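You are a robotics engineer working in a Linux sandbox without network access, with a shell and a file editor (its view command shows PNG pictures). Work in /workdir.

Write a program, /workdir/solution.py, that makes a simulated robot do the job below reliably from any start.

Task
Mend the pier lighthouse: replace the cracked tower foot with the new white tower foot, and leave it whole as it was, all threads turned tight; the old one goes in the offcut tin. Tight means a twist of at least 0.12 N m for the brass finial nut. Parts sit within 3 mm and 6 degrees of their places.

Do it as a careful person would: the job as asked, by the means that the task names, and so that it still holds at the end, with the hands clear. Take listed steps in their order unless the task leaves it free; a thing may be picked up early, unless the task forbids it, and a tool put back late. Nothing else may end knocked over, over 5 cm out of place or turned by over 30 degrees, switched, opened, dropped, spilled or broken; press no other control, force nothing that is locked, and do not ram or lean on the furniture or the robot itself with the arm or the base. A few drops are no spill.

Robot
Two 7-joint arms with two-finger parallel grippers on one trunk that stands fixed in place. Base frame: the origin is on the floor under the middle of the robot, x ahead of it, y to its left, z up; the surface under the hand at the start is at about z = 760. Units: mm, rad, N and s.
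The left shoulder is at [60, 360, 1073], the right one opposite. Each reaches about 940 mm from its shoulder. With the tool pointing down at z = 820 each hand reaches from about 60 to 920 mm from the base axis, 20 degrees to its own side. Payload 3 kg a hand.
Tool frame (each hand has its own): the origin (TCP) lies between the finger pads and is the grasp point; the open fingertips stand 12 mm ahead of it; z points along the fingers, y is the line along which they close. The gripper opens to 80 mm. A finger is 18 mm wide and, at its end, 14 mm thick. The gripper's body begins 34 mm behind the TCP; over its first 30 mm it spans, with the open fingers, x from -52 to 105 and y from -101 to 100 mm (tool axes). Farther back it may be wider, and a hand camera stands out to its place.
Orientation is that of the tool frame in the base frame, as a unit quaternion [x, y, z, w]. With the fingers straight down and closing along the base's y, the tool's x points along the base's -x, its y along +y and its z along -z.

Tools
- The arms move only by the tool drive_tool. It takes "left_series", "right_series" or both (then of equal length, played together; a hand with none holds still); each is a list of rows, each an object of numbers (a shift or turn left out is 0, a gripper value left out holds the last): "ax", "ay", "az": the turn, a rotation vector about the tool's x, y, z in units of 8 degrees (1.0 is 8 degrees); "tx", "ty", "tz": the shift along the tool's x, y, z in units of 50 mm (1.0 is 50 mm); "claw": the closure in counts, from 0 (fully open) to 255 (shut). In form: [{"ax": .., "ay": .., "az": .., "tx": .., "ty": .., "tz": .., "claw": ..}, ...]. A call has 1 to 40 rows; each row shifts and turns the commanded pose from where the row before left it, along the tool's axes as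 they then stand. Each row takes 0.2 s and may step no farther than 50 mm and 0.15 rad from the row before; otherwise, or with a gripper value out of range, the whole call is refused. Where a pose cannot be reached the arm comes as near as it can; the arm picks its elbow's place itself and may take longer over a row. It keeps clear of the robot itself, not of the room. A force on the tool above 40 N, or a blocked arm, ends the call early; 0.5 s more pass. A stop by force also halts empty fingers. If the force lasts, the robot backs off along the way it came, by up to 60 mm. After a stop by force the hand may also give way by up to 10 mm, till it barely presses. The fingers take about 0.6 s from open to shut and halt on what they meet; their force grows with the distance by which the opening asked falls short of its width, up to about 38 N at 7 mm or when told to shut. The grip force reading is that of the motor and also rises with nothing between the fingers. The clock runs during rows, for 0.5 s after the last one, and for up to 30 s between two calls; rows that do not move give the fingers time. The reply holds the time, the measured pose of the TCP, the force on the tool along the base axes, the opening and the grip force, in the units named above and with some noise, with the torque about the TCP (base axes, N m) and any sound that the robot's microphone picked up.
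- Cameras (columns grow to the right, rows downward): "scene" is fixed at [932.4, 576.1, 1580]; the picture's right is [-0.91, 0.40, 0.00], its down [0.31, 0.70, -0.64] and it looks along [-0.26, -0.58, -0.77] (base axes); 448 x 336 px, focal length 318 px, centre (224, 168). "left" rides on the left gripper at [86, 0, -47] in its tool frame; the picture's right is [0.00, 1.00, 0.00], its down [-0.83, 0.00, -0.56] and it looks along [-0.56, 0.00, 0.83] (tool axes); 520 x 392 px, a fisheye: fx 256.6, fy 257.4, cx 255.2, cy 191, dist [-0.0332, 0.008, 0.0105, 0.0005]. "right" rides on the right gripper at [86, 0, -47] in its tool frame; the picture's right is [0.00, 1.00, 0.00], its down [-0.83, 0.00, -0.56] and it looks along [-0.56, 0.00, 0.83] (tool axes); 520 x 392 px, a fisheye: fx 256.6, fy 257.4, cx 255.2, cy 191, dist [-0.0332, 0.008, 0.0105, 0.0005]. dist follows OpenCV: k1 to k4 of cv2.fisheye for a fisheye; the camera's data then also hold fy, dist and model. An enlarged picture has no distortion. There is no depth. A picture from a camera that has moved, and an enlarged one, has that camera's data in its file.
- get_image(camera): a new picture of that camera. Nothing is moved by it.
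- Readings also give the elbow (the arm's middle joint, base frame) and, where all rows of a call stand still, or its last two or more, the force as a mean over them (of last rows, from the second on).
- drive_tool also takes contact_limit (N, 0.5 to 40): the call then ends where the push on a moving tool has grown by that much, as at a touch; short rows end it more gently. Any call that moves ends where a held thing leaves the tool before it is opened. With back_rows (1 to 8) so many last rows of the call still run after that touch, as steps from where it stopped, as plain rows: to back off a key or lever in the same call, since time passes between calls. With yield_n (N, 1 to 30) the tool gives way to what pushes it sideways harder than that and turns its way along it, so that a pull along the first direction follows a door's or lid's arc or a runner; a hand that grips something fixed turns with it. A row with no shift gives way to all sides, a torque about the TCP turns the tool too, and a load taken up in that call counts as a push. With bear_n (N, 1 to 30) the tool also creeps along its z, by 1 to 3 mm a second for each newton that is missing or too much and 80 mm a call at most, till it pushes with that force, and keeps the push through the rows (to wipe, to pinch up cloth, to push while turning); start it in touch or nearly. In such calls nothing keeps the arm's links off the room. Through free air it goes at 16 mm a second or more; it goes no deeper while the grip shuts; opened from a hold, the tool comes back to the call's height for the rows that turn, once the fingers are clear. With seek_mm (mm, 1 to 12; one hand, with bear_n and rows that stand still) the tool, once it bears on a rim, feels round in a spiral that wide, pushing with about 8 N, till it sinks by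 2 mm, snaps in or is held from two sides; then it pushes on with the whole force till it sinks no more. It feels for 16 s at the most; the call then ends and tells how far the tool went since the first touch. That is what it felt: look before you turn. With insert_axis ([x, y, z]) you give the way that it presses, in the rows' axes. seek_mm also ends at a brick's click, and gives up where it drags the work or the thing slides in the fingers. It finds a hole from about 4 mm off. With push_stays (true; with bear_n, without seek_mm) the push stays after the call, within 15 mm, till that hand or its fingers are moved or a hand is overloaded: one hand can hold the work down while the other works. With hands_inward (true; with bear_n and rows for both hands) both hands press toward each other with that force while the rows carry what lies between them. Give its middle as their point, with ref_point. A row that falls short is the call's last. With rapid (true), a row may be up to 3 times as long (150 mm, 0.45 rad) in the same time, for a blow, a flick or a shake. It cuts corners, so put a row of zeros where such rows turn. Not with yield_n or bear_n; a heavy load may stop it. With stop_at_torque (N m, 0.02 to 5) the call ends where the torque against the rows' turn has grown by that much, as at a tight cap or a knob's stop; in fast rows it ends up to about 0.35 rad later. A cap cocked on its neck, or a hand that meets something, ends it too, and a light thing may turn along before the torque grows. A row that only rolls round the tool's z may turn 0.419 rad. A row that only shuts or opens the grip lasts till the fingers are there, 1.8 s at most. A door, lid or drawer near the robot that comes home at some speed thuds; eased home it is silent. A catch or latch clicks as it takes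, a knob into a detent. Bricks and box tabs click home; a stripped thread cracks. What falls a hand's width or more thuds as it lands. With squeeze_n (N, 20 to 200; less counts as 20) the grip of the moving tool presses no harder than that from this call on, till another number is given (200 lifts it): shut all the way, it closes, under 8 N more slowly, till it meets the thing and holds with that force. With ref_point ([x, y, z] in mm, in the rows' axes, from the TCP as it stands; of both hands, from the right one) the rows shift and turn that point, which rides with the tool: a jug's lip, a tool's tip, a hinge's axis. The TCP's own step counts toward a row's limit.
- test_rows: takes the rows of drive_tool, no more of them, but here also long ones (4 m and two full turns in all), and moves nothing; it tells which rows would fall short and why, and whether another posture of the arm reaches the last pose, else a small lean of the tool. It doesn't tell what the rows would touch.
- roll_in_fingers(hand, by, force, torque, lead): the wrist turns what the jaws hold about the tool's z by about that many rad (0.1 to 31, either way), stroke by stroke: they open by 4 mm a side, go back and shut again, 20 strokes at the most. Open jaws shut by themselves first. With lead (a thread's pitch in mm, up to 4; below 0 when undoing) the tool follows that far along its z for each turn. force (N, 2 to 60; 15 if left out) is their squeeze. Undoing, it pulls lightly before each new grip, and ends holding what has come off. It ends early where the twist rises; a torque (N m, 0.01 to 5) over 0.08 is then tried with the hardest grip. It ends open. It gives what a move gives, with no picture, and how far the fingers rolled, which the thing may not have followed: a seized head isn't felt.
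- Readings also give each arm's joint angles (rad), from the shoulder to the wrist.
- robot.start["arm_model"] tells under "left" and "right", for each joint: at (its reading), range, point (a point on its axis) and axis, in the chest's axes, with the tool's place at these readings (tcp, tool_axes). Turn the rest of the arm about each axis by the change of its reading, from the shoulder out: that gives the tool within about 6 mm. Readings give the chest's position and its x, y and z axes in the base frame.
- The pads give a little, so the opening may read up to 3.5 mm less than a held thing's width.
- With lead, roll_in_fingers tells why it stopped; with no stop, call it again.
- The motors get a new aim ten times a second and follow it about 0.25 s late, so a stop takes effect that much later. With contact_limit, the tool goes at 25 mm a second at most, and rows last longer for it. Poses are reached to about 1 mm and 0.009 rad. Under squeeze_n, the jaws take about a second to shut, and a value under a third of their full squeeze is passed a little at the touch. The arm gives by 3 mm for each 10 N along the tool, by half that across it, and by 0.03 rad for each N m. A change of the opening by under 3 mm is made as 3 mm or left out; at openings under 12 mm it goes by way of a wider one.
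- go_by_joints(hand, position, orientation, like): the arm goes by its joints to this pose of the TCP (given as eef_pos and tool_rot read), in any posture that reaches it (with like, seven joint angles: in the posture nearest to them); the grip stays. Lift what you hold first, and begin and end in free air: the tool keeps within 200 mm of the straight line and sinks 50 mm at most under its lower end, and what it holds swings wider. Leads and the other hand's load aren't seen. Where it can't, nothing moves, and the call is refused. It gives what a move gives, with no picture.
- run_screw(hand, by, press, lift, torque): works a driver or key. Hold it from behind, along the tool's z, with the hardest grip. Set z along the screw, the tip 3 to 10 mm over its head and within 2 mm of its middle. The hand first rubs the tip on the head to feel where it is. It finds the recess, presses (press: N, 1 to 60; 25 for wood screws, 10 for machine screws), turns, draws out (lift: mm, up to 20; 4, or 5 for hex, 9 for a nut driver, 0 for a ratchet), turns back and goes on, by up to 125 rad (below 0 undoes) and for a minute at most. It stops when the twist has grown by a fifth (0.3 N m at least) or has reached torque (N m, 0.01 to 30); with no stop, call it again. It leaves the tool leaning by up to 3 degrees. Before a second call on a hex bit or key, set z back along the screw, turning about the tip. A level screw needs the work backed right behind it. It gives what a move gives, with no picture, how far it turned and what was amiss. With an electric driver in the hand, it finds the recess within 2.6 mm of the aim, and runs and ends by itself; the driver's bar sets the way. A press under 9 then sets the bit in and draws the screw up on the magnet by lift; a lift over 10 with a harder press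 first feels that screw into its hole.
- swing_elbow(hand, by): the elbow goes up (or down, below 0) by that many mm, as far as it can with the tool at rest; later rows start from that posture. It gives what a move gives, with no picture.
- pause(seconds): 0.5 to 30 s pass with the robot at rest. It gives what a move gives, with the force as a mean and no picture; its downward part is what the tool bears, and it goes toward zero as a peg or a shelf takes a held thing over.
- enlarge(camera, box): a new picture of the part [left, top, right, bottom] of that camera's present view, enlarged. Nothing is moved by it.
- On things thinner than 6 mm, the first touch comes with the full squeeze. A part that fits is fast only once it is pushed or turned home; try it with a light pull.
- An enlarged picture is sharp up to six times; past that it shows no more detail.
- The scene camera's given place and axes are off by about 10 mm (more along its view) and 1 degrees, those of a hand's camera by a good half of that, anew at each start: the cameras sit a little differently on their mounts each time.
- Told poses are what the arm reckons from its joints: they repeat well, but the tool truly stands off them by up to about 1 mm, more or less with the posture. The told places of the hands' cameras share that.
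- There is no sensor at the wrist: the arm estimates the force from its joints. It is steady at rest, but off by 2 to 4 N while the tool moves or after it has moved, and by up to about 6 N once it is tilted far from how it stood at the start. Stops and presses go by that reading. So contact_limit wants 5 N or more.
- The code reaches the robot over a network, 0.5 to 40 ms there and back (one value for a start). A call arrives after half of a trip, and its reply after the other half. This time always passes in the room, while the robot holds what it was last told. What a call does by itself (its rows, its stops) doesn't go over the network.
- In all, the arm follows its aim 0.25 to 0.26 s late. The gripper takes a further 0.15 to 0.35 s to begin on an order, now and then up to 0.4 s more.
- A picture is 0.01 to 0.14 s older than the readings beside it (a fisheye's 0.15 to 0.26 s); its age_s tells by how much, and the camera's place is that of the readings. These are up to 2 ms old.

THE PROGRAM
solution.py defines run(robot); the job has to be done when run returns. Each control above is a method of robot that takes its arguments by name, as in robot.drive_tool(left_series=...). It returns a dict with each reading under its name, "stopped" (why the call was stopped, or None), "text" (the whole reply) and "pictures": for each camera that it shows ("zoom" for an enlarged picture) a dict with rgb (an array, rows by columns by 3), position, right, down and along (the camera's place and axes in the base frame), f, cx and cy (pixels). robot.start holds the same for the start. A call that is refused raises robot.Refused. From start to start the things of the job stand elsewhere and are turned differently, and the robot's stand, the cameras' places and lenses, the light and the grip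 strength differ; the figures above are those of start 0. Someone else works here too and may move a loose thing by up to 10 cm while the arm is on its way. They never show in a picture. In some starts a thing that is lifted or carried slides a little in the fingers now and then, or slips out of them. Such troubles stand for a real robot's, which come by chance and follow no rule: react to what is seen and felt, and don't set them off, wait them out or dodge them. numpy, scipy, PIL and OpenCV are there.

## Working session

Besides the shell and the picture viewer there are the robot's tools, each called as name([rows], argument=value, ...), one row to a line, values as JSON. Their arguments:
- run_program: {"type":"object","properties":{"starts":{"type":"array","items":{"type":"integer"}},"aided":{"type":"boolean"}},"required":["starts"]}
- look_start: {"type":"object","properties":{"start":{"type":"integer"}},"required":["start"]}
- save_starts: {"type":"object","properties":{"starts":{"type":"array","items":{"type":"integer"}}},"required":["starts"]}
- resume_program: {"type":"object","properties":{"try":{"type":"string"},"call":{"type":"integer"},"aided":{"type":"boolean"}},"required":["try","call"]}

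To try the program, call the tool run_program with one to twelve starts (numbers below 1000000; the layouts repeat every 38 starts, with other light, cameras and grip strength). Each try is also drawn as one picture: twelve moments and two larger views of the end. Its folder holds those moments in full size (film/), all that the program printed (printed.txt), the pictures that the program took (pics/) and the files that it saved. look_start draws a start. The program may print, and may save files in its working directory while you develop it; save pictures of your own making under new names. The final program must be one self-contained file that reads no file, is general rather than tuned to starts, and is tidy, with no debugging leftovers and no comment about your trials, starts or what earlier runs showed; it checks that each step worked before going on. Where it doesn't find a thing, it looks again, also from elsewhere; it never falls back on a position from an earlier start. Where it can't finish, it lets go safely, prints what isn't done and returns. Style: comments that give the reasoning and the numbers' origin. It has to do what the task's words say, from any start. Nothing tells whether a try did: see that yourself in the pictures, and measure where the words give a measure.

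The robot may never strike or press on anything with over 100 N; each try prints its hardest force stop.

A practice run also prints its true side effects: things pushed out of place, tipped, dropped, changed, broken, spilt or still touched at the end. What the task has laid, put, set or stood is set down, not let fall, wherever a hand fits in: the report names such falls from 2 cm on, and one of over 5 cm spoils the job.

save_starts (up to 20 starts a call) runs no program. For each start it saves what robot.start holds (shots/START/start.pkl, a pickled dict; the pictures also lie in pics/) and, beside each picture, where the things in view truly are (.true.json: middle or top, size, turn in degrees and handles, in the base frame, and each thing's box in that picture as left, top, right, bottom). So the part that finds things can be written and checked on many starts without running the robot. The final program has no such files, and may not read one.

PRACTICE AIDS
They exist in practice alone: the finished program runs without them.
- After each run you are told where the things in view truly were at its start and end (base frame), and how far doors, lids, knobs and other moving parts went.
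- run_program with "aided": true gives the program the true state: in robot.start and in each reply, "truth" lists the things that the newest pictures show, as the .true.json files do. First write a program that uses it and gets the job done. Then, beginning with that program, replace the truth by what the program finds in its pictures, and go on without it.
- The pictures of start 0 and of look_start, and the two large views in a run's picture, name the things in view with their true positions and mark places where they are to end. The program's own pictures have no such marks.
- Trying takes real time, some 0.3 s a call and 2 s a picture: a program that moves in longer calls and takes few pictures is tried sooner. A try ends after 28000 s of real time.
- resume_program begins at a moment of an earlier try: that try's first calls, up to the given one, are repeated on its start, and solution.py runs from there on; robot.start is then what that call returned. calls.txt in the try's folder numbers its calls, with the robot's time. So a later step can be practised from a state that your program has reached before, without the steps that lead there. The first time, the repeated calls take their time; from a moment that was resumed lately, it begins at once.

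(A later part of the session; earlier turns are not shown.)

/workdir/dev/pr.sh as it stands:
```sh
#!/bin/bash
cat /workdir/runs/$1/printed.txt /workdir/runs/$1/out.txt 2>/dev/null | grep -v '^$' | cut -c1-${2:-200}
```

run_program(starts=[3008,3013,3019,3020,3021,3022,3023,3024], aided=true)

```text
start 3008: the program ran to its end; ended at 1035 s after 756 calls; force stops 0; side effects: none; picture: runs/033_start3008/film.png
truly, at the start (base frame, mm): model pier middle [698.0, -73.0, 832.0], turned -101.0 degrees; white tower foot middle [653.0, 57.0, 778.0], turned -85.0 degrees; red tower top middle [698.0, -73.0, 833.0], turned -101.0 degrees; black gallery middle [698.0, -73.0, 856.0], turned -101.0 degrees; yellow lantern middle [698.0, -73.0, 869.0], turned -101.0 degrees; green roof middle [698.0, -73.0, 888.0], turned -101.0 degrees; brass finial nut middle [698.0, -73.0, 906.0], turned -101.0 degrees; cracked tower foot middle [698.0, -73.0, 800.0], turned -101.0 degrees; offcut tin top [700.0, -560.0, 761.0], turned -90.0 degrees; cork sanding block middle [640.0, -400.0, 772.0], turned -82.0 degrees; frigate hull middle [630.0, 190.0, 769.0], turned -93.0 degrees; dusting brush middle [615.0, -570.0, 776.0], turned -87.0 degrees; destroyer hull middle [700.0, 200.0, 769.0], turned -78.0 degrees; offcut tin middle [700.0, -560.0, 774.0], turned -96.0 degrees; tug hull middle [785.0, 200.0, 770.0], turned -85.0 degrees; tiny jet middle [640.0, -228.0, 764.0], turned -90.0 degrees
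truly, at the end (base frame, mm): model pier middle [696.0, -73.0, 832.0], turned -100.0 degrees; white tower foot middle [697.0, -73.0, 800.0], turned -100.0 degrees; red tower top middle [697.0, -73.0, 833.0], turned -100.0 degrees; black gallery middle [697.0, -73.0, 856.0], turned 5.0 degrees; yellow lantern middle [197.0, -122.0, 59.0], turned -127.0 degrees; green roof middle [540.0, -119.0, 767.0], turned -100.0 degrees; brass finial nut middle [540.0, 19.0, 770.0], turned -46.0 degrees; cracked tower foot middle [698.0, -559.0, 782.0], turned 176.0 degrees; offcut tin top [700.0, -560.0, 761.0], turned -90.0 degrees; frigate hull middle [630.0, 190.0, 769.0], turned -93.0 degrees; blue detail brush middle [655.0, 419.0, 763.0], turned -93.0 degrees; middle table drawer middle [517.0, -30.0, 654.0], slid to 0.0 (shut 0.0, open 310.0); red paint brush middle [695.0, 429.0, 763.0], turned -86.0 degrees
truly, parts that move: booklet cover turns from 0 (shut) to 180 (open) degrees: -0 at the start, -0 to -0 on the way, -0 at the end; dial turns from 0 (shut) to 355 (open) degrees: 0 at the start, 0 to 0 on the way, 0 at the end; right table drawer slides from 0 (shut) to 310 (open) mm: 0 at the start, 0 to 0 on the way, 0 at the end; middle table drawer slides from 0 (shut) to 310 (open) mm: 0 at the start, 0 to 0 on the way, 0 at the end; kitchen scale tare button slides from 0 (shut) to 2 (open) mm: -0 at the start, -0 to -0 on the way, -0 at the end

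start 3013: the program ran to its end; ended at 1590 s after 1141 calls; force stops 0; side effects: none; picture: runs/033_start3013/film.png
truly, at the start (base frame, mm): model pier middle [617.0, -77.0, 832.0], turned -91.0 degrees; white tower foot middle [568.0, 62.0, 778.0], turned -86.0 degrees; red tower top middle [617.0, -77.0, 833.0], turned -91.0 degrees; black gallery middle [617.0, -77.0, 856.0], turned -91.0 degrees; yellow lantern middle [617.0, -77.0, 869.0], turned -91.0 degrees; green roof middle [617.0, -77.0, 888.0], turned -91.0 degrees; brass finial nut middle [617.0, -77.0, 906.0], turned -91.0 degrees; cracked tower foot middle [617.0, -77.0, 800.0], turned -91.0 degrees; offcut tin top [650.0, -560.0, 761.0], turned -90.0 degrees; frigate hull middle [580.0, 190.0, 769.0], turned -93.0 degrees; destroyer hull middle [650.0, 200.0, 769.0], turned -78.0 degrees; tug hull middle [735.0, 200.0, 770.0], turned -85.0 degrees; cork sanding block middle [590.0, -400.0, 772.0], turned -82.0 degrees; tiny jet middle [590.0, -228.0, 764.0], turned -90.0 degrees; spare runner middle [590.0, -230.0, 762.0], turned -90.0 degrees
truly, at the end (base frame, mm): model pier middle [617.0, -78.0, 832.0], turned -92.0 degrees; white tower foot middle [617.0, -78.0, 800.0], turned -91.0 degrees; red tower top middle [617.0, -78.0, 833.0], turned -91.0 degrees; black gallery middle [617.0, -77.0, 856.0], turned -39.0 degrees; yellow lantern middle [617.0, -78.0, 869.0], turned -47.0 degrees; green roof middle [618.0, -78.0, 888.0], turned -98.0 degrees; brass finial nut middle [617.0, -78.0, 906.0], turned -2.0 degrees; cracked tower foot middle [650.0, -561.0, 782.0], turned 176.0 degrees; offcut tin top [650.0, -560.0, 761.0], turned -90.0 degrees;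 cork sanding block middle [590.0, -400.0, 772.0], turned -82.0 degrees; blue detail brush middle [605.0, 419.0, 763.0], turned -93.0 degrees; dusting brush middle [565.0, -570.0, 776.0], turned -87.0 degrees; red paint brush middle [645.0, 429.0, 763.0], turned -86.0 degrees; offcut tin middle [650.0, -560.0, 774.0], turned -96.0 degrees; tiny jet middle [590.0, -228.0, 764.0], turned -90.0 degrees; spare runner middle [590.0, -230.0, 762.0], turned -90.0 degrees
truly, parts that move: middle table drawer slides from 0 (shut) to 310 (open) mm: 0 at the start, 0 to 0 on the way, 0 at the end; booklet cover turns from 0 (shut) to 180 (open) degrees: -0 at the start, -0 to -0 on the way, -0 at the end; dial turns from 0 (shut) to 355 (open) degrees: 0 at the start, 0 to 0 on the way, 0 at the end; kitchen scale tare button slides from 0 (shut) to 2 (open) mm: -0 at the start, -0 to -0 on the way, -0 at the end; left table drawer slides from 0 (shut) to 310 (open) mm: 0 at the start, 0 to 0 on the way, 0 at the end; right table drawer slides from 0 (shut) to 310 (open) mm: 0 at the start, 0 to 0 on the way, 0 at the end

start 3019: the program ran to its end; ended at 1260 s after 854 calls; force stops 0; side effects: none; picture: runs/033_start3019/film.png
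truly, at the start (base frame, mm): model pier middle [787.0, -186.0, 832.0], turned 145.0 degrees; white tower foot middle [925.0, -277.0, 778.0], turned 105.0 degrees; red tower top middle [787.0, -186.0, 833.0], turned 145.0 degrees; black gallery middle [787.0, -186.0, 856.0], turned 145.0 degrees; yellow lantern middle [787.0, -186.0, 869.0], turned 145.0 degrees; green roof middle [787.0, -186.0, 888.0], turned 145.0 degrees; brass finial nut middle [787.0, -186.0, 906.0], turned 145.0 degrees; cracked tower foot middle [787.0, -186.0, 800.0], turned 145.0 degrees; offcut tin top [850.0, 310.0, 761.0], turned 90.0 degrees; model aircraft carrier middle [465.0, -204.0, 856.0], turned 90.0 degrees; tiny swept-wing attack jet middle [556.0, -278.0, 786.0], turned 89.0 degrees; tiny wide-winged bomber middle [553.0, -220.0, 788.0], turned 90.0 degrees; tiny mid-size delta jet middle [555.0, -309.0, 786.0], turned 90.0 degrees; ship nameplate middle [534.0, -206.0, 786.0], turned 90.0 degrees; aircraft sprue middle [576.0, -256.0, 778.0], turned 90.0 degrees; tiny short-winged fighter middle [602.0, -273.0, 768.0], turned 90.0 degrees
truly, at the end (base frame, mm): model pier middle [788.0, -186.0, 832.0], turned 144.0 degrees; white tower foot middle [788.0, -186.0, 800.0], turned 85.0 degrees; red tower top middle [788.0, -186.0, 833.0], turned 141.0 degrees; black gallery middle [788.0, -186.0, 856.0], turned -146.0 degrees; yellow lantern middle [788.0, -186.0, 869.0], turned -80.0 degrees; green roof middle [788.0, -187.0, 888.0], turned 129.0 degrees; brass finial nut middle [812.0, -77.0, 768.0], turned 156.0 degrees; cracked tower foot middle [849.0, 307.0, 782.0], turned 94.0 degrees; offcut tin top [850.0, 310.0, 761.0], turned 90.0 degrees; sprue corner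 middle [603.0, -62.0, 762.0], turned 90.0 degrees; short thin dark sprue rod middle [602.0, -26.0, 764.0], turned 90.0 degrees; short light pinned offcut middle [600.0, 0.0, 764.0], turned 90.0 degrees; thin dark sprue rod middle [608.0, 15.0, 764.0], turned 90.0 degrees; long light runner with a long branch middle [603.0, 14.0, 765.0], turned 90.0 degrees; model submarine middle [479.0, -14.0, 859.0], turned 94.0 degrees; tiny tow tractor middle [603.0, -134.0, 763.0], turned 90.0 degrees
truly, parts that move: dial turns from 0 (shut) to 355 (open) degrees: 0 at the start, 0 to 0 on the way, 0 at the end; kitchen scale tare button slides from 0 (shut) to 2 (open) mm: -0 at the start, -0 to -0 on the way, -0 at the end; booklet cover turns from 0 (shut) to 180 (open) degrees: -0 at the start, -0 to -0 on the way, -0 at the end

start 3020: the program ran to its end; ended at 1526 s after 1054 calls; force stops 0; side effects: none; picture: runs/033_start3020/film.png
truly, at the start (base frame, mm): model pier middle [641.0, -89.0, 832.0], turned -105.0 degrees; white tower foot middle [603.0, 9.0, 778.0], turned -79.0 degrees; red tower top middle [641.0, -89.0, 833.0], turned -105.0 degrees; black gallery middle [641.0, -89.0, 856.0], turned -105.0 degrees; yellow lantern middle [641.0, -89.0, 869.0], turned -105.0 degrees; green roof middle [641.0, -89.0, 888.0], turned -105.0 degrees; brass finial nut middle [641.0, -89.0, 906.0], turned -105.0 degrees; cracked tower foot middle [641.0, -89.0, 800.0], turned -105.0 degrees; offcut tin top [700.0, -560.0, 761.0], turned -90.0 degrees; frigate hull middle [630.0, 190.0, 769.0], turned -93.0 degrees; destroyer hull middle [700.0, 200.0, 769.0], turned -78.0 degrees; cork sanding block middle [640.0, -400.0,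 772.0], turned -82.0 degrees; tug hull middle [785.0, 200.0, 770.0], turned -85.0 degrees; tiny jet middle [640.0, -228.0, 764.0], turned -90.0 degrees; spare runner middle [640.0, -230.0, 762.0], turned -90.0 degrees; dusting brush middle [615.0, -570.0, 776.0], turned -87.0 degrees
truly, at the end (base frame, mm): model pier middle [643.0, -101.0, 832.0], turned -102.0 degrees; white tower foot middle [643.0, -101.0, 800.0], turned -102.0 degrees; red tower top middle [643.0, -101.0, 833.0], turned -102.0 degrees; black gallery middle [643.0, -101.0, 856.0], turned 36.0 degrees; yellow lantern middle [643.0, -101.0, 869.0], turned -56.0 degrees; green roof middle [643.0, -101.0, 888.0], turned -73.0 degrees; brass finial nut middle [497.0, 29.0, 770.0], turned 150.0 degrees; cracked tower foot middle [703.0, -560.0, 782.0], turned 162.0 degrees; offcut tin top [700.0, -560.0, 761.0], turned -90.0 degrees; frigate hull middle [630.0, 190.0, 769.0], turned -93.0 degrees; destroyer hull middle [700.0, 200.0, 769.0], turned -78.0 degrees; tiny jet middle [654.0, -223.0, 764.0], turned -88.0 degrees; spare runner middle [654.0, -225.0, 762.0], turned -88.0 degrees; tug hull middle [785.0, 200.0, 770.0], turned -85.0 degrees; blue detail brush middle [655.0, 419.0, 763.0], turned -93.0 degrees; red paint brush middle [695.0, 429.0, 763.0], turned -86.0 degrees
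truly, parts that move: booklet cover turns from 0 (shut) to 180 (open) degrees: -0 at the start, -0 to -0 on the way, -0 at the end; dial turns from 0 (shut) to 355 (open) degrees: 0 at the start, 0 to 0 on the way, 0 at the end; kitchen scale tare button slides from 0 (shut) to 2 (open) mm: -0 at the start, -0 to -0 on the way, -0 at the end; middle table drawer slides from 0 (shut) to 310 (open) mm: 0 at the start, 0 to 0 on the way, 0 at the end; left table drawer slides from 0 (shut) to 310 (open) mm: 0 at the start, 0 to 0 on the way, 0 at the end; right table drawer slides from 0 (shut) to 310 (open) mm: 0 at the start, 0 to 0 on the way, 0 at the end

start 3021: the program ran to its end; ended at 1504 s after 1039 calls; force stops 0; side effects: none; picture: runs/033_start3021/film.png
truly, at the start (base frame, mm): model pier middle [473.0, -31.0, 832.0], turned -75.0 degrees; white tower foot middle [540.0, 4.0, 778.0], turned -88.0 degrees; red tower top middle [473.0, -31.0, 833.0], turned -75.0 degrees; black gallery middle [473.0, -31.0, 856.0], turned -75.0 degrees; yellow lantern middle [473.0, -31.0, 869.0], turned -75.0 degrees; green roof middle [473.0, -31.0, 888.0], turned -75.0 degrees; brass finial nut middle [473.0, -31.0, 906.0], turned -75.0 degrees; cracked tower foot middle [473.0, -31.0, 800.0], turned -75.0 degrees; offcut tin top [600.0, -560.0, 761.0], turned -90.0 degrees; cork sanding block middle [540.0, -400.0, 772.0], turned -82.0 degrees; tiny jet middle [540.0, -228.0, 764.0], turned -90.0 degrees; spare runner middle [540.0, -230.0, 762.0], turned -90.0 degrees; frigate hull middle [530.0, 190.0, 769.0], turned -93.0 degrees; dusting brush middle [515.0, -570.0, 776.0], turned -87.0 degrees
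truly, at the end (base frame, mm): model pier middle [471.0, -33.0, 832.0], turned -73.0 degrees; white tower foot middle [471.0, -34.0, 800.0], turned -14.0 degrees; red tower top middle [471.0, -34.0, 833.0], turned -148.0 degrees; black gallery middle [471.0, -33.0, 856.0], turned -67.0 degrees; yellow lantern middle [471.0, -34.0, 869.0], turned -73.0 degrees; green roof middle [357.0, -98.0, 768.0], turned -64.0 degrees; brass finial nut middle [340.0, 21.0, 770.0], turned 24.0 degrees; cracked tower foot middle [600.0, -559.0, 782.0], turned -79.0 degrees; offcut tin top [600.0, -560.0, 761.0], turned -90.0 degrees; tiny jet middle [540.0, -228.0, 764.0], turned -90.0 degrees; spare runner middle [540.0, -230.0, 762.0], turned -90.0 degrees; middle table drawer middle [417.0, -30.0, 654.0], slid to 0.0 (shut 0.0, open 310.0); blue detail brush middle [555.0, 419.0, 763.0], turned -93.0 degrees; frigate hull middle [530.0, 190.0, 769.0], turned -93.0 degrees; red paint brush middle [595.0, 429.0, 763.0], turned -86.0 degrees; destroyer hull middle [600.0, 200.0, 769.0], turned -78.0 degrees
truly, parts that move: kitchen scale tare button slides from 0 (shut) to 2 (open) mm: -0 at the start, -0 to -0 on the way, -0 at the end; middle table drawer slides from 0 (shut) to 310 (open) mm: 0 at the start, 0 to 0 on the way, 0 at the end; right table drawer slides from 0 (shut) to 310 (open) mm: 0 at the start, 0 to 0 on the way, 0 at the end; left table drawer slides from 0 (shut) to 310 (open) mm: 0 at the start, 0 to 0 on the way, 0 at the end; dial turns from 0 (shut) to 355 (open) degrees: 0 at the start, 0 to 0 on the way, 0 at the end; booklet cover turns from 0 (shut) to 180 (open) degrees: -0 at the start, -0 to -0 on the way, -0 at the end

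start 3022: the program ran to its end; ended at 1443 s after 940 calls; force stops 0; side effects: none; picture: runs/033_start3022/film.png
truly, at the start (base frame, mm): model pier middle [700.0, -59.0, 832.0], turned -72.0 degrees; white tower foot middle [598.0, 53.0, 778.0], turned -79.0 degrees; red tower top middle [700.0, -59.0, 833.0], turned -72.0 degrees; black gallery middle [700.0, -59.0, 856.0], turned -72.0 degrees; yellow lantern middle [700.0, -59.0, 869.0], turned -72.0 degrees; green roof middle [700.0, -59.0, 888.0], turned -72.0 degrees; brass finial nut middle [700.0, -59.0, 906.0], turned -72.0 degrees; cracked tower foot middle [700.0, -59.0, 800.0], turned -72.0 degrees; offcut tin top [650.0, -560.0, 761.0], turned -90.0 degrees; cork sanding block middle [590.0, -400.0, 772.0], turned -82.0 degrees; tiny jet middle [590.0, -228.0, 764.0], turned -90.0 degrees; spare runner middle [590.0, -230.0, 762.0], turned -90.0 degrees; blue detail brush middle [605.0, 419.0, 763.0], turned -93.0 degrees; red paint brush middle [645.0, 429.0, 763.0], turned -86.0 degrees
truly, at the end (base frame, mm): model pier middle [702.0, -59.0, 832.0], turned -70.0 degrees; white tower foot middle [703.0, -59.0, 800.0], turned -130.0 degrees; red tower top middle [703.0, -59.0, 833.0], turned -69.0 degrees; black gallery middle [703.0, -59.0, 856.0], turned -57.0 degrees; yellow lantern middle [703.0, -59.0, 869.0], turned -69.0 degrees; green roof middle [572.0, 60.0, 768.0], turned -120.0 degrees; brass finial nut middle [560.0, -60.0, 770.0], turned -50.0 degrees; cracked tower foot middle [651.0, -559.0, 782.0], turned -166.0 degrees; offcut tin top [650.0, -560.0, 761.0], turned -90.0 degrees; frigate hull middle [580.0, 190.0, 769.0], turned -93.0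 degrees; destroyer hull middle [650.0, 200.0, 769.0], turned -78.0 degrees; tug hull middle [735.0, 200.0, 770.0], turned -85.0 degrees; middle table drawer middle [467.0, -30.0, 654.0], slid to 0.0 (shut 0.0, open 310.0); tiny jet middle [590.0, -228.0, 764.0], turned -90.0 degrees; spare runner middle [590.0, -230.0, 762.0], turned -90.0 degrees; tiny short-winged fighter middle [898.0, 23.0, 768.0], turned -90.0 degrees
truly, parts that move: middle table drawer slides from 0 (shut) to 310 (open) mm: 0 at the start, 0 to 0 on the way, 0 at the end; booklet cover turns from 0 (shut) to 180 (open) degrees: -0 at the start, -0 to -0 on the way, -0 at the end; dial turns from 0 (shut) to 355 (open) degrees: 0 at the start, 0 to 0 on the way, 0 at the end; kitchen scale tare button slides from 0 (shut) to 2 (open) mm: -0 at the start, -0 to -0 on the way, -0 at the end

start 3023: the program ran to its end; ended at 1292 s after 871 calls; force stops 0; side effects: none; picture: runs/033_start3023/film.png
truly, at the start (base frame, mm): model pier middle [416.0, -113.0, 832.0], turned -128.0 degrees; white tower foot middle [528.0, -112.0, 778.0], turned -106.0 degrees; red tower top middle [416.0, -113.0, 833.0], turned -128.0 degrees; black gallery middle [416.0, -113.0, 856.0], turned -128.0 degrees; yellow lantern middle [416.0, -113.0, 869.0], turned -128.0 degrees; green roof middle [416.0, -113.0, 888.0], turned -128.0 degrees; brass finial nut middle [416.0, -113.0, 906.0], turned -128.0 degrees; cracked tower foot middle [416.0, -113.0, 800.0], turned -128.0 degrees; offcut tin top [600.0, -610.0, 761.0], turned -90.0 degrees; frigate hull middle [530.0, 140.0, 769.0], turned -93.0 degrees; destroyer hull middle [600.0, 150.0, 769.0], turned -78.0 degrees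; cork sanding block middle [540.0, -450.0, 772.0], turned -82.0 degrees; tug hull middle [685.0, 150.0, 770.0], turned -85.0 degrees; tiny jet middle [540.0, -278.0, 764.0], turned -90.0 degrees; spare runner middle [540.0, -280.0, 762.0], turned -90.0 degrees
truly, at the end (base frame, mm): model pier middle [417.0, -112.0, 832.0], turned -127.0 degrees; white tower foot middle [417.0, -112.0, 800.0], turned -127.0 degrees; red tower top middle [417.0, -111.0, 833.0], turned -126.0 degrees; black gallery middle [417.0, -111.0, 856.0], turned -126.0 degrees; yellow lantern middle [417.0, -111.0, 869.0], turned -128.0 degrees; green roof middle [419.0, 118.0, 768.0], turned -128.0 degrees; brass finial nut middle [320.0, 41.0, 770.0], turned -10.0 degrees; cracked tower foot middle [600.0, -609.0, 782.0], turned -135.0 degrees; offcut tin top [600.0, -610.0, 761.0], turned -90.0 degrees; frigate hull middle [530.0, 140.0, 769.0], turned -93.0 degrees; destroyer hull middle [600.0, 150.0, 769.0], turned -78.0 degrees; tug hull middle [685.0, 150.0, 770.0], turned -85.0 degrees; blue detail brush middle [555.0, 369.0, 763.0], turned -93.0 degrees; red paint brush middle [595.0, 379.0, 763.0], turned -86.0 degrees; kitchen scale tare button middle [684.0, 325.0, 779.0], slid to -0.0 (shut 0.0, open 2.0)
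truly, parts that move: kitchen scale tare button slides from 0 (shut) to 2 (open) mm: -0 at the start, -0 to -0 on the way, -0 at the end; left table drawer slides from 0 (shut) to 310 (open) mm: 0 at the start, 0 to 0 on the way, 0 at the end; middle table drawer slides from 0 (shut) to 310 (open) mm: 0 at the start, 0 to 0 on the way, 0 at the end; right table drawer slides from 0 (shut) to 310 (open) mm: 0 at the start, 0 to 0 on the way, 0 at the end; booklet cover turns from 0 (shut) to 180 (open) degrees: -0 at the start, -0 to -0 on the way, -0 at the end; dial turns from 0 (shut) to 355 (open) degrees: 0 at the start, 0 to 0 on the way, 0 at the end

start 3024: the program ran to its end; ended at 1768 s after 1257 calls; force stops 1, the hardest at 40 N; side effects: none; picture: runs/033_start3024/film.png
truly, at the start (base frame, mm): model pier middle [541.0, -105.0, 832.0], turned -57.0 degrees; white tower foot middle [574.0, -31.0, 778.0], turned -97.0 degrees; red tower top middle [541.0, -105.0, 833.0], turned -57.0 degrees; black gallery middle [541.0, -105.0, 856.0], turned -57.0 degrees; yellow lantern middle [541.0, -105.0, 869.0], turned -57.0 degrees; green roof middle [541.0, -105.0, 888.0], turned -57.0 degrees; brass finial nut middle [541.0, -105.0, 906.0], turned -57.0 degrees; cracked tower foot middle [541.0, -105.0, 800.0], turned -57.0 degrees; offcut tin top [650.0, -610.0, 761.0], turned -90.0 degrees; cork sanding block middle [590.0, -450.0, 772.0], turned -82.0 degrees; tiny jet middle [590.0, -278.0, 764.0], turned -90.0 degrees; spare runner middle [590.0, -280.0, 762.0], turned -90.0 degrees
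truly, at the end (base frame, mm): model pier middle [552.0, -105.0, 832.0], turned -51.0 degrees; white tower foot middle [552.0, -105.0, 800.0], turned -110.0 degrees; red tower top middle [552.0, -105.0, 833.0], turned -89.0 degrees; black gallery middle [552.0, -105.0, 856.0], turned -75.0 degrees; yellow lantern middle [552.0, -105.0, 869.0], turned -47.0 degrees; green roof middle [552.0, -105.0, 888.0], turned -67.0 degrees; brass finial nut middle [441.0, 12.0, 770.0], turned -17.0 degrees; cracked tower foot middle [651.0, -610.0, 782.0], turned -153.0 degrees; offcut tin top [650.0, -610.0, 761.0], turned -90.0 degrees; tiny jet middle [590.0, -278.0, 764.0], turned -90.0 degrees; spare runner middle [590.0, -280.0, 762.0], turned -90.0 degrees; frigate hull middle [580.0, 140.0, 769.0], turned -93.0 degrees; middle table drawer middle [467.0, -80.0, 654.0], slid to 0.0 (shut 0.0, open 310.0); destroyer hull middle [650.0, 150.0, 769.0], turned -78.0 degrees; tug hull middle [735.0, 150.0, 770.0], turned -85.0 degrees; blue detail brush middle [605.0, 369.0, 763.0], turned -93.0 degrees
truly, parts that move: middle table drawer slides from 0 (shut) to 310 (open) mm: 0 at the start, 0 to 0 on the way, 0 at the end; right table drawer slides from 0 (shut) to 310 (open) mm: 0 at the start, 0 to 0 on the way, 0 at the end; booklet cover turns from 0 (shut) to 180 (open) degrees: -0 at the start, -0 to -0 on the way, -0 at the end; kitchen scale tare button slides from 0 (shut) to 2 (open) mm: -0 at the start, -0 to -0 on the way, -0 at the end; left table drawer slides from 0 (shut) to 310 (open) mm: 0 at the start, 0 to 0 on the way, 0 at the end; dial turns from 0 (shut) to 355 (open) degrees: 0 at the start, 0 to 0 on the way, 0 at the end
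```

```bash
cd /workdir; cat > dev/fs.sh <<'E'
#!/bin/bash
cd /workdir; for d in runs/$1_*; do r=${d#runs/}; echo; echo "== $r"; dev/pr.sh $r 900 | grep -E "Trying|DROP|END|Stopped|Error|found |force" | grep -v "slipped out\|refused\|found new foot" | sed -E 's/.*DROP.*:([a-z ]+) \[.*/\nDROP \1:/; s/.*found [a-z ]+\[ *(-?[0-9]+)\. +(-?[0-9]+)\. .* (-?[0-9]+)\.\] .* (-?[0-9]+)\.\]/[\1,\2 t\3|\4]/; s/Trying again: the //; s/(finial nut|roof|gallery|lantern|red tower top) ?//2; s/.*had to be stood up./up/; s/.*wasn.t where it had been./GONE/' | tr '\n' ' ' | sed 's/ DROP/\nDROP/g' | cut -c1-${2:-420}; done
E
chmod +x dev/fs.sh; dev/fs.sh 033
```

```text
== 033_start3008
274 415.7 found cracked foot on rod [ 696.  -73.  782. -102.    0.] 
DROP gallery: [737,-258 t0|0] 
DROP gallery: [719,-285 t180|180] GONE [511,-307 t0|0] 
DROP lantern: Stopped: the lantern is nowhere to be seen. Not done: put on the , put on the roof, put on the finial nut, set the pier straight, take the hands away. 

== 033_start3013

DROP gallery: [693,-199 t180|180] GONE [445,136 t0|0] 
DROP gallery: [442,134 t0|0] gallery has slid in the fingers. 
DROP lantern: [384,22 t0|0] 
DROP roof: [460,-211 t0|0] 
DROP roof: [458,-205 t0|0] GONE [460,-120 t0|0] 
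DROP finial nut: [490,-70 t0|0] 
DROP finial nut: [467,-197 t90|90] up [480,0 t0|0] 
DROP finial nut: [485,-16 t0|0] 1109 1590.5 END 90/-92 pier [ 0. -1.] -1.0 mod [1, 8, 0] 

== 033_start3019

DROP gallery: [788,-92 t0|0] 
DROP gallery: [792,-81 t180|180] GONE [662,-109 t0|0] 
DROP lantern: [814,-377 t90|90] up [679,-97 t0|0] GONE [674,-366 t0|0] 
DROP roof: [678,-339 t0|0] 
DROP roof: [720,-341 t0|0] 
DROP finial nut: [710,-315 t134|134] GONE [807,-73 t134|133] Stopped: the right hand can't reach the place of the finial nut. Not done: put on the , set the pier straight, take the hands away. 

== 033_start3020
GONE 
DROP gallery: [494,45 t180|180] GONE [736,-252 t0|0] 
DROP gallery: [752,-244 t180|180] GONE [493,157 t0|0] 
DROP lantern: [649,-251 t0|0] 
DROP roof: [502,-182 t0|0] 
DROP roof: [502,-184 t0|0] 
DROP finial nut: [515,-137 t0|0] 
DROP finial nut: [449,-241 t134|134] GONE [495,26 t134|134] GONE [498,26 t134|134] GONE [496,26 t134|134] GONE [559,6 t134|134] Trying again: something is in the way of the fingers at the finial nut. [559,5 t134|134] Trying again: something is in the way of the fingers at the finial nut. [559,6 t134|134] GONE [517,23 t134|134] GONE Stopped: the step kept going wrong. Not done: put on the finial nut, set the pier stra

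== 033_start3021

DROP gallery: [333,-154 t0|0] 
DROP gallery: [326,-130 t0|0] 
DROP lantern: [698,-306 t90|90] up [422,117 t0|0] 
DROP roof: [578,-123 t0|0] 
DROP roof: [599,-104 t180|180] GONE [445,124 t180|180] GONE [441,111 t180|180] GONE [443,106 t180|180] GONE [438,107 t180|180] GONE [434,-161 t180|180] GONE [420,108 t180|180] GONE [405,-134 t180|180] GONE Stopped: the step kept going wrong. Not done: put on the roof, put on the , set the pier straight, take the hands away. 

== 033_start3022

DROP gallery: [477,-296 t0|0] 
DROP gallery: [489,-251 t0|0] GONE [608,-318 t0|0] 
DROP lantern: [693,-260 t90|90] up [562,45 t0|0] 
DROP roof: [725,-244 t180|180] GONE [532,57 t180|180] GONE [574,64 t180|180] GONE [747,-371 t180|180] GONE [386,35 t180|180] GONE [745,-332 t180|180] GONE [547,57 t180|180] GONE [743,-357 t180|180] GONE [662,-286 t180|180] GONE Stopped: the step kept going wrong. Not done: put on the roof, put on the , set the pier straight, take the hands away. 

== 033_start3023

DROP gallery: [422,-354 t0|0] 
DROP gallery: [422,-334 t0|0] 
DROP lantern: [685,-240 t0|0] 
DROP roof: [422,-259 t180|180] GONE [580,-9 t180|180] GONE [433,120 t180|180] GONE [608,-102 t180|180] GONE [429,118 t180|180] GONE [533,1 t180|180] GONE [659,-116 t180|180] GONE [654,-74 t180|180] GONE [558,-43 t180|180] GONE Stopped: the step kept going wrong. Not done: put on the roof, put on the , set the pier straight, take the hands away. 

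== 033_start3024

DROP gallery: [434,83 t0|0] 
DROP gallery: [456,100 t0|0] 
DROP lantern: [401,-109 t180|0] GONE [733,-7 t90|90] up [683,-202 t0|0] 
DROP roof: [405,-210 t0|0] 
DROP roof: [402,-209 t90|90] up [680,-201 t0|0] 
DROP finial nut: [282,-298 t134|0] GONE [283,-288 t0|0] finial nut had to be brought into the open. 
DROP finial nut: [704,-146 t134|134] GONE [689,-32 t134|134] GONE [441,2 t134|134] GONE [748,-154 t134|134] GONE [426,-13 t134|134] up [411,7 t0|0] 
DROP finial nut: Stopped: the step kept going wrong. Not done: put on the finial nut, set the pier straight, take the hands away. 
```

```bash
cd /workdir && wc -l src/* && cat src/f_job.py
```

```text
   87 src/a_base.py
  159 src/b2_fit.py
   85 src/b3_shapes.py
   77 src/b4_find.py
  145 src/b_vision.py
  225 src/c_arm.py
   79 src/d_plan.py
  161 src/e_survey.py
  350 src/f_job.py
 1368 total
# ----------------------------------------------------------------------------- the job

PITCH = 0.8             # of the rod's M5 thread
THREAD = 6 * PITCH      # the nut is held by six turns; pictures give its height to about 1 mm
STROKE = 5.1            # the last joint's range, less a margin
PRESS = 7 * GIVE        # 7 N on the nut keep the loose pier from turning along, and start the thread
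NUT_OPEN = 38           # the fingers swing back round the nut with 9 mm to spare
TIGHT = 0.12            # N m, as the task asks


class Job:
    """The steps of the repair. Each starts from what the bench knows, so it can be tried again."""

    def __init__(self, robot):
        self.robot, self.bench = robot, Bench()
        self.arms = [Arm(robot, "right"), Arm(robot, "left")]
        self.eyes = Eyes(self.arms, self.bench)
        self.arm = self.arms[0]     # the one that works on the tower
        self.rod_yaw = 0.0          # and the side from which it does
        self.wound = 0.0            # how far the nut has been turned onto the thread
        self.berth = None           # the pose in which the pier was found
        pictures = robot.start["pictures"]
        self.first_views = [View(pictures["scene"])] + [View(pictures[arm.name], arm) for arm in self.arms]

    def steps(self):
        """What there is to do: (in words, the step, the part that it needs)."""
        return ([("find the things", self.survey, None)]
                + [("take off the " + part.name, self.take_off, part) for part in UPPER_PARTS[::-1]]
                + [("put the cracked foot in the tin", self.discard, OLD_FOOT)]
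                + [("put on the " + part.name, self.put_on, part) for part in [NEW_FOOT, *UPPER_PARTS]]
                + [("set the pier straight", self.put_back, None), ("take the hands away", self.withdraw, None)])

    def attempt(self, step, part):
        for _ in range(10):
            try:
                if part not in [None, *self.bench.stack, *self.bench.places, *(arm.held for arm in self.arms)]:
                    last_seen = self.eyes.active.pos
                    self.eyes.find_tower()      # a falling part may have pushed the pier
                    self.eyes.find_part(part, last_seen)
                return step(part) if part else step()
            except Setback as setback:
                print("Trying again: %s." % setback)
        raise Trouble("the step kept going wrong")

    def survey(self):
        self.eyes.survey(self.first_views)
        self.arm, self.berth = self.eyes.arm_for(self.bench.pier, self.eyes.active), self.bench.pier

    # Carrying parts

    def approach(self, arm, part, options, above, aside=0.0):
        """Choose among the options and go to so far above it; returns its TCP and orientation."""
        self.eyes.use(arm)
        for refusals in range(20):
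            pos, rot = self.bench.stance(arm, part, options)
            goal = pos + above * UP + aside * towards(yaw_of(rot))
            with suppress(Blocked):
                arm.travel(at(goal, CLEAR), rot, pos)
                # The arm picks its posture itself, so the wrist may have less room than was planned.
                wrist = arm.wrist_balls(arm.joints) + [*(pos - arm.pos), 0]
                if self.bench.crowding(wrist, self.bench.posts(part), pos) < 2 + refusals / 4:
                    arm.move(goal, rot, contact_limit=18)       # down among the things: slowly, ready to stop
                    return pos, rot
            options = [(cost + 10 * (norm(place - pos) < 60 and norm(rotation_vector(turned @ rot.T)) < 0.4),
                        place, turned) for cost, place, turned in options]
        raise Trouble("the %s hand has no way to the place of the %s" % (arm.name, part.name))

    def take(self, arm, part):
        """Get a part upright into this hand. What only the other hand reaches comes by way of the table."""
        other = self.arms[1 - self.arms.index(arm)]
        if arm.held:
            return
        if other.held or self.eyes.arm_for(self.bench.places.get(part, self.bench.pier), arm) is other:
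            self.take(other, part)
            self.park(other, self.arms)
        if part in self.bench.stack:
            self.lift_off(part)
        else:
            self.pick(arm, part)

    def pick(self, arm, part):
        bench, pose = self.bench, self.bench.places[part]
        if abs(pose[4]) > 0.4:
            self.stand_up(arm, part)
        # Gripped as it was taken off, it goes back turned as it was.
        liked = self.rod_yaw + bench.headings.get(part, bench.pier[3]) - bench.pier[3]
        # Where the usual lean leaves no room, the hand takes another and brings the part into the open.
        options = [option for lean in (0.0, LEAN / 2, LEAN)
                   for option in turns(at(pose, TABLE + part.grip), liked, lean, cost=6 * (lean != part.lean))]
        if part is NEW_FOOT:    # at the edge of the arm's reach, the pads can also take it short of its axis
            options += [(cost + 1, pos + 6 * towards(yaw_of(rot)), rot) for cost, pos, rot in options]
        self.grasp(arm, part, options)
        if abs(arm.lean - part.lean) > 0.1:
            self.park(arm, [arm])
            raise Setback("the %s had to be brought into the open" % part.name)

    def grasp(self, arm, part, options):
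        arm.open(70)
        pos, rot = self.approach(arm, part, options, 45)
        expected = self.bench.places.pop(part)
        pose = self.eyes.watch_part(arm, part, expected)
        pos = at(pos + waist(part, pose) - waist(part, expected), pos[2])
        arm.open(part.width + 14)
        arm.move(pos + 30 * UP, rot)
        if arm.feel_down(pos, rot, 5) > 4:
            raise Setback("something is in the way of the fingers at the %s" % part.name)
        arm.grip(part, self.bench.headings[part])

    def stand_up(self, arm, part):
        """Tip a fallen part toward upright by as much as the hand can swing over the table: from its
        camera nearly touching to its back nearly touching. Set down within 45 degrees, it rights itself."""
        pose, forward, back = self.bench.places[part], np.radians(48), np.radians(-24)
        middle = waist(part, pose)
        pos, step = at(middle, max(middle[2], TABLE + 15)), YAWS[1] if pose[4] > 2.8 else TURN
        self.grasp(arm, part, turns(pos, pose[3], forward, step) + turns(pos, pose[3] + np.pi, back, step))
        arm.lean = back if arm.lean > 0 else forward
        self.park(arm, [arm])
        del self.bench.places[part]
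        raise Setback("the %s had to be stood up" % part.name)

    def park(self, arm, arms):
        """Stand the held part on free table, in reach of these arms."""
        part, options = arm.held, []
        for cost, spot in self.bench.free_spots(arms, self.bench.pier):
            options += turns(at(spot, TABLE + part.grip), yaw_of(arm.rot), arm.lean, cost=cost)
        self.set_down(arm, *self.approach(arm, part, options, 25))

    def set_down(self, arm, pos, rot):
        """Let go only once the table bears the part, then see that it stands."""
        part = arm.held
        if not 1.5 < arm.feel_down(at(pos, TABLE + 8), rot) < part.grip + 12:
            raise Setback("the %s didn't come down on the table" % part.name)
        arm.release(10)
        arm.rise(pos[2] + 45)
        self.bench.headings[part] = arm.twist + yaw_of(rot)
        self.bench.places[part] = self.eyes.watch_part(arm, part, standing(pos))

    # Taking the tower apart

    def lift_off(self, part):
        arm, bench = self.arm, self.bench
        height = TABLE + part.seat + part.grip
        arm.open(70)
        _, rot = self.approach(arm, part, turns(at(bench.pier, height), self.rod_yaw, part.lean), TABLE + 180 - height)
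        self.eyes.watch_tower(arm)
        arm.open(part.width + 16)
        arm.move(at(bench.pier, TABLE + 175), rot)
        if arm.feel_down(at(bench.pier, height), rot, 5) > 4:
            raise Setback("something is in the way of the fingers at the %s" % part.name)
        if part is NUT:
            self.unscrew()
        else:
            self.rod_yaw = yaw_of(rot)
        bench.stack.remove(part)
        arm.grip(part, bench.pier[3])
        arm.move(at(arm.pos, TABLE + TIP + part.grip + 15), step=15.0)

    def take_off(self, part):
        self.take(self.arm, part)
        self.park(self.arm, [self.arm])

    def discard(self, part):
        arm, bench = self.eyes.arm_for(self.bench.tin, self.arm), self.bench
        self.take(arm, part)
        _, rot = self.approach(arm, part, turns(at(bench.tin, TABLE + part.grip), bench.tin[3] + np.pi / 2, part.lean),
                               130, ASIDE)
        pose, score = fit(arm.look_at(cage(bench.tin, 95, 0, 28)), TIN, bench.tin, (6, 6, 0, 0.1, 0))
        if score < SURELY_THERE:
            self.eyes.find_tin()
            raise Setback("the tin wasn't where it had been")
        bench.tin = pose
        arm.move(at(pose, TABLE + part.grip + 50), rot)
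        self.set_down(arm, at(pose, TABLE + part.grip), rot)

    # Building it up again

    def put_on(self, part):
        arm, bench = self.arm, self.bench
        if not (part is NUT and part in bench.stack and self.wound):
            self.take(arm, part)
            self.thread(part)
            self.wound = 0.0
        if part is NUT:
            return self.tighten()
        arm.rise(TABLE + 175)
        height = self.eyes.height_on_rod(self.eyes.watch_tower(arm), part)
        if height is None or height > 3:
            bench.stack.remove(part)
            raise Setback("the %s isn't on its seat" % part.name)

    def thread(self, part):
        """Lead the held part over the rod and down onto its seat; the nut onto the top of the thread."""
        arm, bench = self.arm, self.bench
        liked = bench.pier[3] - arm.twist
        options = turns(at(bench.pier, TABLE + part.seat + part.grip), liked, part.lean, part.repeat)
        self.approach(arm, part, options, TIP + 12 - part.seat, 0 if part is NUT else ASIDE)
        # The bore clears the rod by 0.5 mm. One picture of both the part and the rod's tip
        # gives their distance to 0.3 mm, since the camera's errors are the same for both.
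        view = self.eyes.watch_tower(arm, cage(arm.pos, part.radius + 5, TIP, TIP + 12 + part.height))
        tip = at(search(view, ROD_TIP, bench.pier, (1.5, 1.5, 0, 0, 0), 0.3), TABLE + TIP)
        pose, score = held_pose(view, part)
        if score < THERE or abs(pose[4]) > 0.11:
            self.regrip("the %s has slid in the fingers" % part.name)
        # The rod has room between palm and camera for a few degrees more or less of lean.
        heading = true_heading(view, part, pose, arm.twist + yaw_of(arm.rot))
        rot = facing(yaw_of(arm.rot) + np.clip(wrap(bench.pier[3] - heading, part.repeat), -0.1, 0.1),
                     part.lean and part.lean - np.clip(pose[4], -0.06, 0.04))
        entry, grip = tip - (placed(np.outer((0, part.grip), UP), pose) - arm.pos) @ arm.rot @ rot.T
        for nudge in ((0, 0, 0), (1.2, 0, 0), (-1.2, 0, 0), (0, 1.2, 0), (0, -1.2, 0)):
            for height in (9, 4):       # the second move takes up what the first fell short
                arm.move(entry + nudge + height * UP, rot)
            if arm.feel_down(entry + nudge - 8 * UP, rot) < 6:
                break
        else:
            self.regrip("the %s didn't go onto the rod" % part.name)
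        seat = at(grip + nudge, entry[2] - TIP + part.seat)
        if part is NUT:
            down = (self.eyes.height_on_rod(self.eyes.watch_tower(arm), NUT) or np.inf) < 1.5 * THREAD
        else:       # it may slide a few mm in the fingers on the way
            down = -4 < arm.feel_down(seat - 5 * UP, rot, 5) - 5 < 6
        if not down:
            self.regrip("the %s stuck on the rod" % part.name)
        arm.release()
        bench.stack.append(part)

    def regrip(self, why):
        self.park(self.arm, [self.arm])
        self.eyes.find_tower()
        raise Setback(why)

    # The nut

    def grip_nut(self, roll):
        """Swing the open fingers back to this roll and take the nut anew; returns its height over its seat."""
        arm, bench = self.arm, self.bench
        arm.open(NUT_OPEN)
        if norm(arm.pos - at(bench.pier, TABLE + 152)) > 12:
            arm.travel(at(bench.pier, CLEAR), facing(yaw_of(arm.rot)), at(bench.pier, TABLE + 155))
            arm.move(at(bench.pier, TABLE + 155), contact_limit=18)
        arm.drive(arm.roll(roll - arm.rolled))
        view = self.eyes.watch_tower(arm, turned=0.3 * np.arange(-3, 2))    # a tight nut takes the pier along
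        height = self.eyes.height_on_rod(view, NUT)
        if height is not None:
            arm.move(at(bench.pier, TABLE + NUT.seat + NUT.grip + np.clip(height, 0, 5)), facing(yaw_of(arm.rot)))
            arm.shut()
        if abs(arm.gap - NUT.width) > 3:
            bench.stack.remove(NUT)
            raise Setback("the nut isn't on the rod")
        return height

    def turn_nut(self, angle, press=PRESS):
        arm = self.arm
        arm.drive(arm.roll(0, press) + arm.roll(angle, PITCH * angle / TURN) + arm.roll(0, -press))

    def loosen(self):
        """Break the nut loose by a small turn, pressing harder if the pier turns along."""
        for press in (PRESS, 2 * PRESS, 3 * PRESS):
            self.grip_nut(STROKE / 2)
            heading = self.bench.pier[3]
            self.turn_nut(-0.2, press)
            self.eyes.watch_tower(self.arm)
            if self.bench.pier[3] - heading < 0.1:
                return
        raise Trouble("the nut is seized")

    def unscrew(self):
        """Undo the nut till it has stopped rising, then try by a small lift that the pier stays behind."""
        arm, bench, strokes_at_top = self.arm, self.bench, 0
        self.loosen()
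        for _ in range(12):
            strokes_at_top += self.grip_nut(STROKE / 2) > THREAD - 1
            self.turn_nut(-STROKE)
            if strokes_at_top == 4:
                break
        arm.move(arm.pos + 7 * UP)
        view = arm.look_at(cage(bench.pier, 26, 0, 167))
        if fit(view, tower_shape(bench.stack), bench.pier, (3, 3, 7.5, 0.1, 0))[0][2] > TABLE + 3.5:
            arm.move(arm.pos - 7 * UP)
            arm.release()
            raise Setback("the nut was still on its thread")

    def tighten(self):
        """Run the nut down by whole strokes while it is surely short of its seat, and then by feel.
        It is firm when it resists the twist asked for, or turns the loose pier along, which takes about
        0.15 N m. For a margin it is twice nipped up as hard as the fingers can, and tried again each time."""
        arm, bench, times_firm = self.arm, self.bench, 0
        while (self.wound + STROKE) * PITCH / TURN < THREAD:
            self.grip_nut(-STROKE / 2)
            self.turn_nut(STROKE)
            self.wound += STROKE
        height = self.grip_nut(0)
        for _ in range(40):
            if height > THREAD / 2:
                break
            if times_firm == 3:
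                return
            arm.drive(arm.roll(0, PRESS / 2) + arm.roll(0.35 if times_firm else 0))
            heading, resisted = bench.pier[3], arm.wind(0.6, TIGHT, PITCH)
            height = self.grip_nut(0)
            times_firm = times_firm + 1 if resisted or heading - bench.pier[3] > 0.3 else 0
        arm.release()
        self.wound = 0.0
        raise Setback("the nut didn't run down to the roof")

    # Finishing

    def put_back(self):
        """The pier has crept under the work. Lift it a little by the tight nut and set it as it stood."""
        arm, bench = self.arm, self.bench
        for _ in range(3):
            self.grip_nut(0)
            way, turn = self.berth[:3] - bench.pier[:3], np.clip(self.berth[3] - bench.pier[3], -STROKE / 2, STROKE / 2)
            # Far off, it was moved by someone else, and the way back may not be free.
            if norm(way) > 30 or norm(way) < 1.5 and abs(turn) < 0.05:
                break
            over, rot = arm.pos + 4 * UP, rotation(turn * UP) @ arm.rot
            arm.drive(arm.rows([(over, arm.rot), (over + way, rot), (arm.pos + way, rot)], 2.0, pace=0.05))
            bench.pier = standing(self.berth, 0, bench.pier[3] + turn)
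        arm.open(NUT_OPEN)

    def withdraw(self):
        """See from above that the lighthouse stands whole, and take both hands away."""
        self.eyes.find_tower()
        for arm in self.arms:
            arm.rest()

    def give_up(self):
        """Set down what is held and lift the hands clear, as far as that can be done."""
        for arm in self.arms:
            with suppress(Trouble, self.robot.Refused):
                if arm.held:
                    self.park(arm, [arm])
            with suppress(Trouble, self.robot.Refused):
                if arm.held:
                    arm.feel_down(at(arm.pos, TABLE), arm.rot, 5)
                arm.release()
                arm.rise(CLEAR)


def run(robot):
    job = Job(robot)
    steps = job.steps()
    for done, (_, step, part) in enumerate(steps):
        try:
            job.attempt(step, part)
        except (Trouble, robot.Refused) as trouble:
            job.give_up()
            print("Stopped: %s. Not done: %s." % (trouble, ", ".join(words for words, _, _ in steps[done:])))
            return
    print("The lighthouse is mended and the cracked foot is in the tin.")
```

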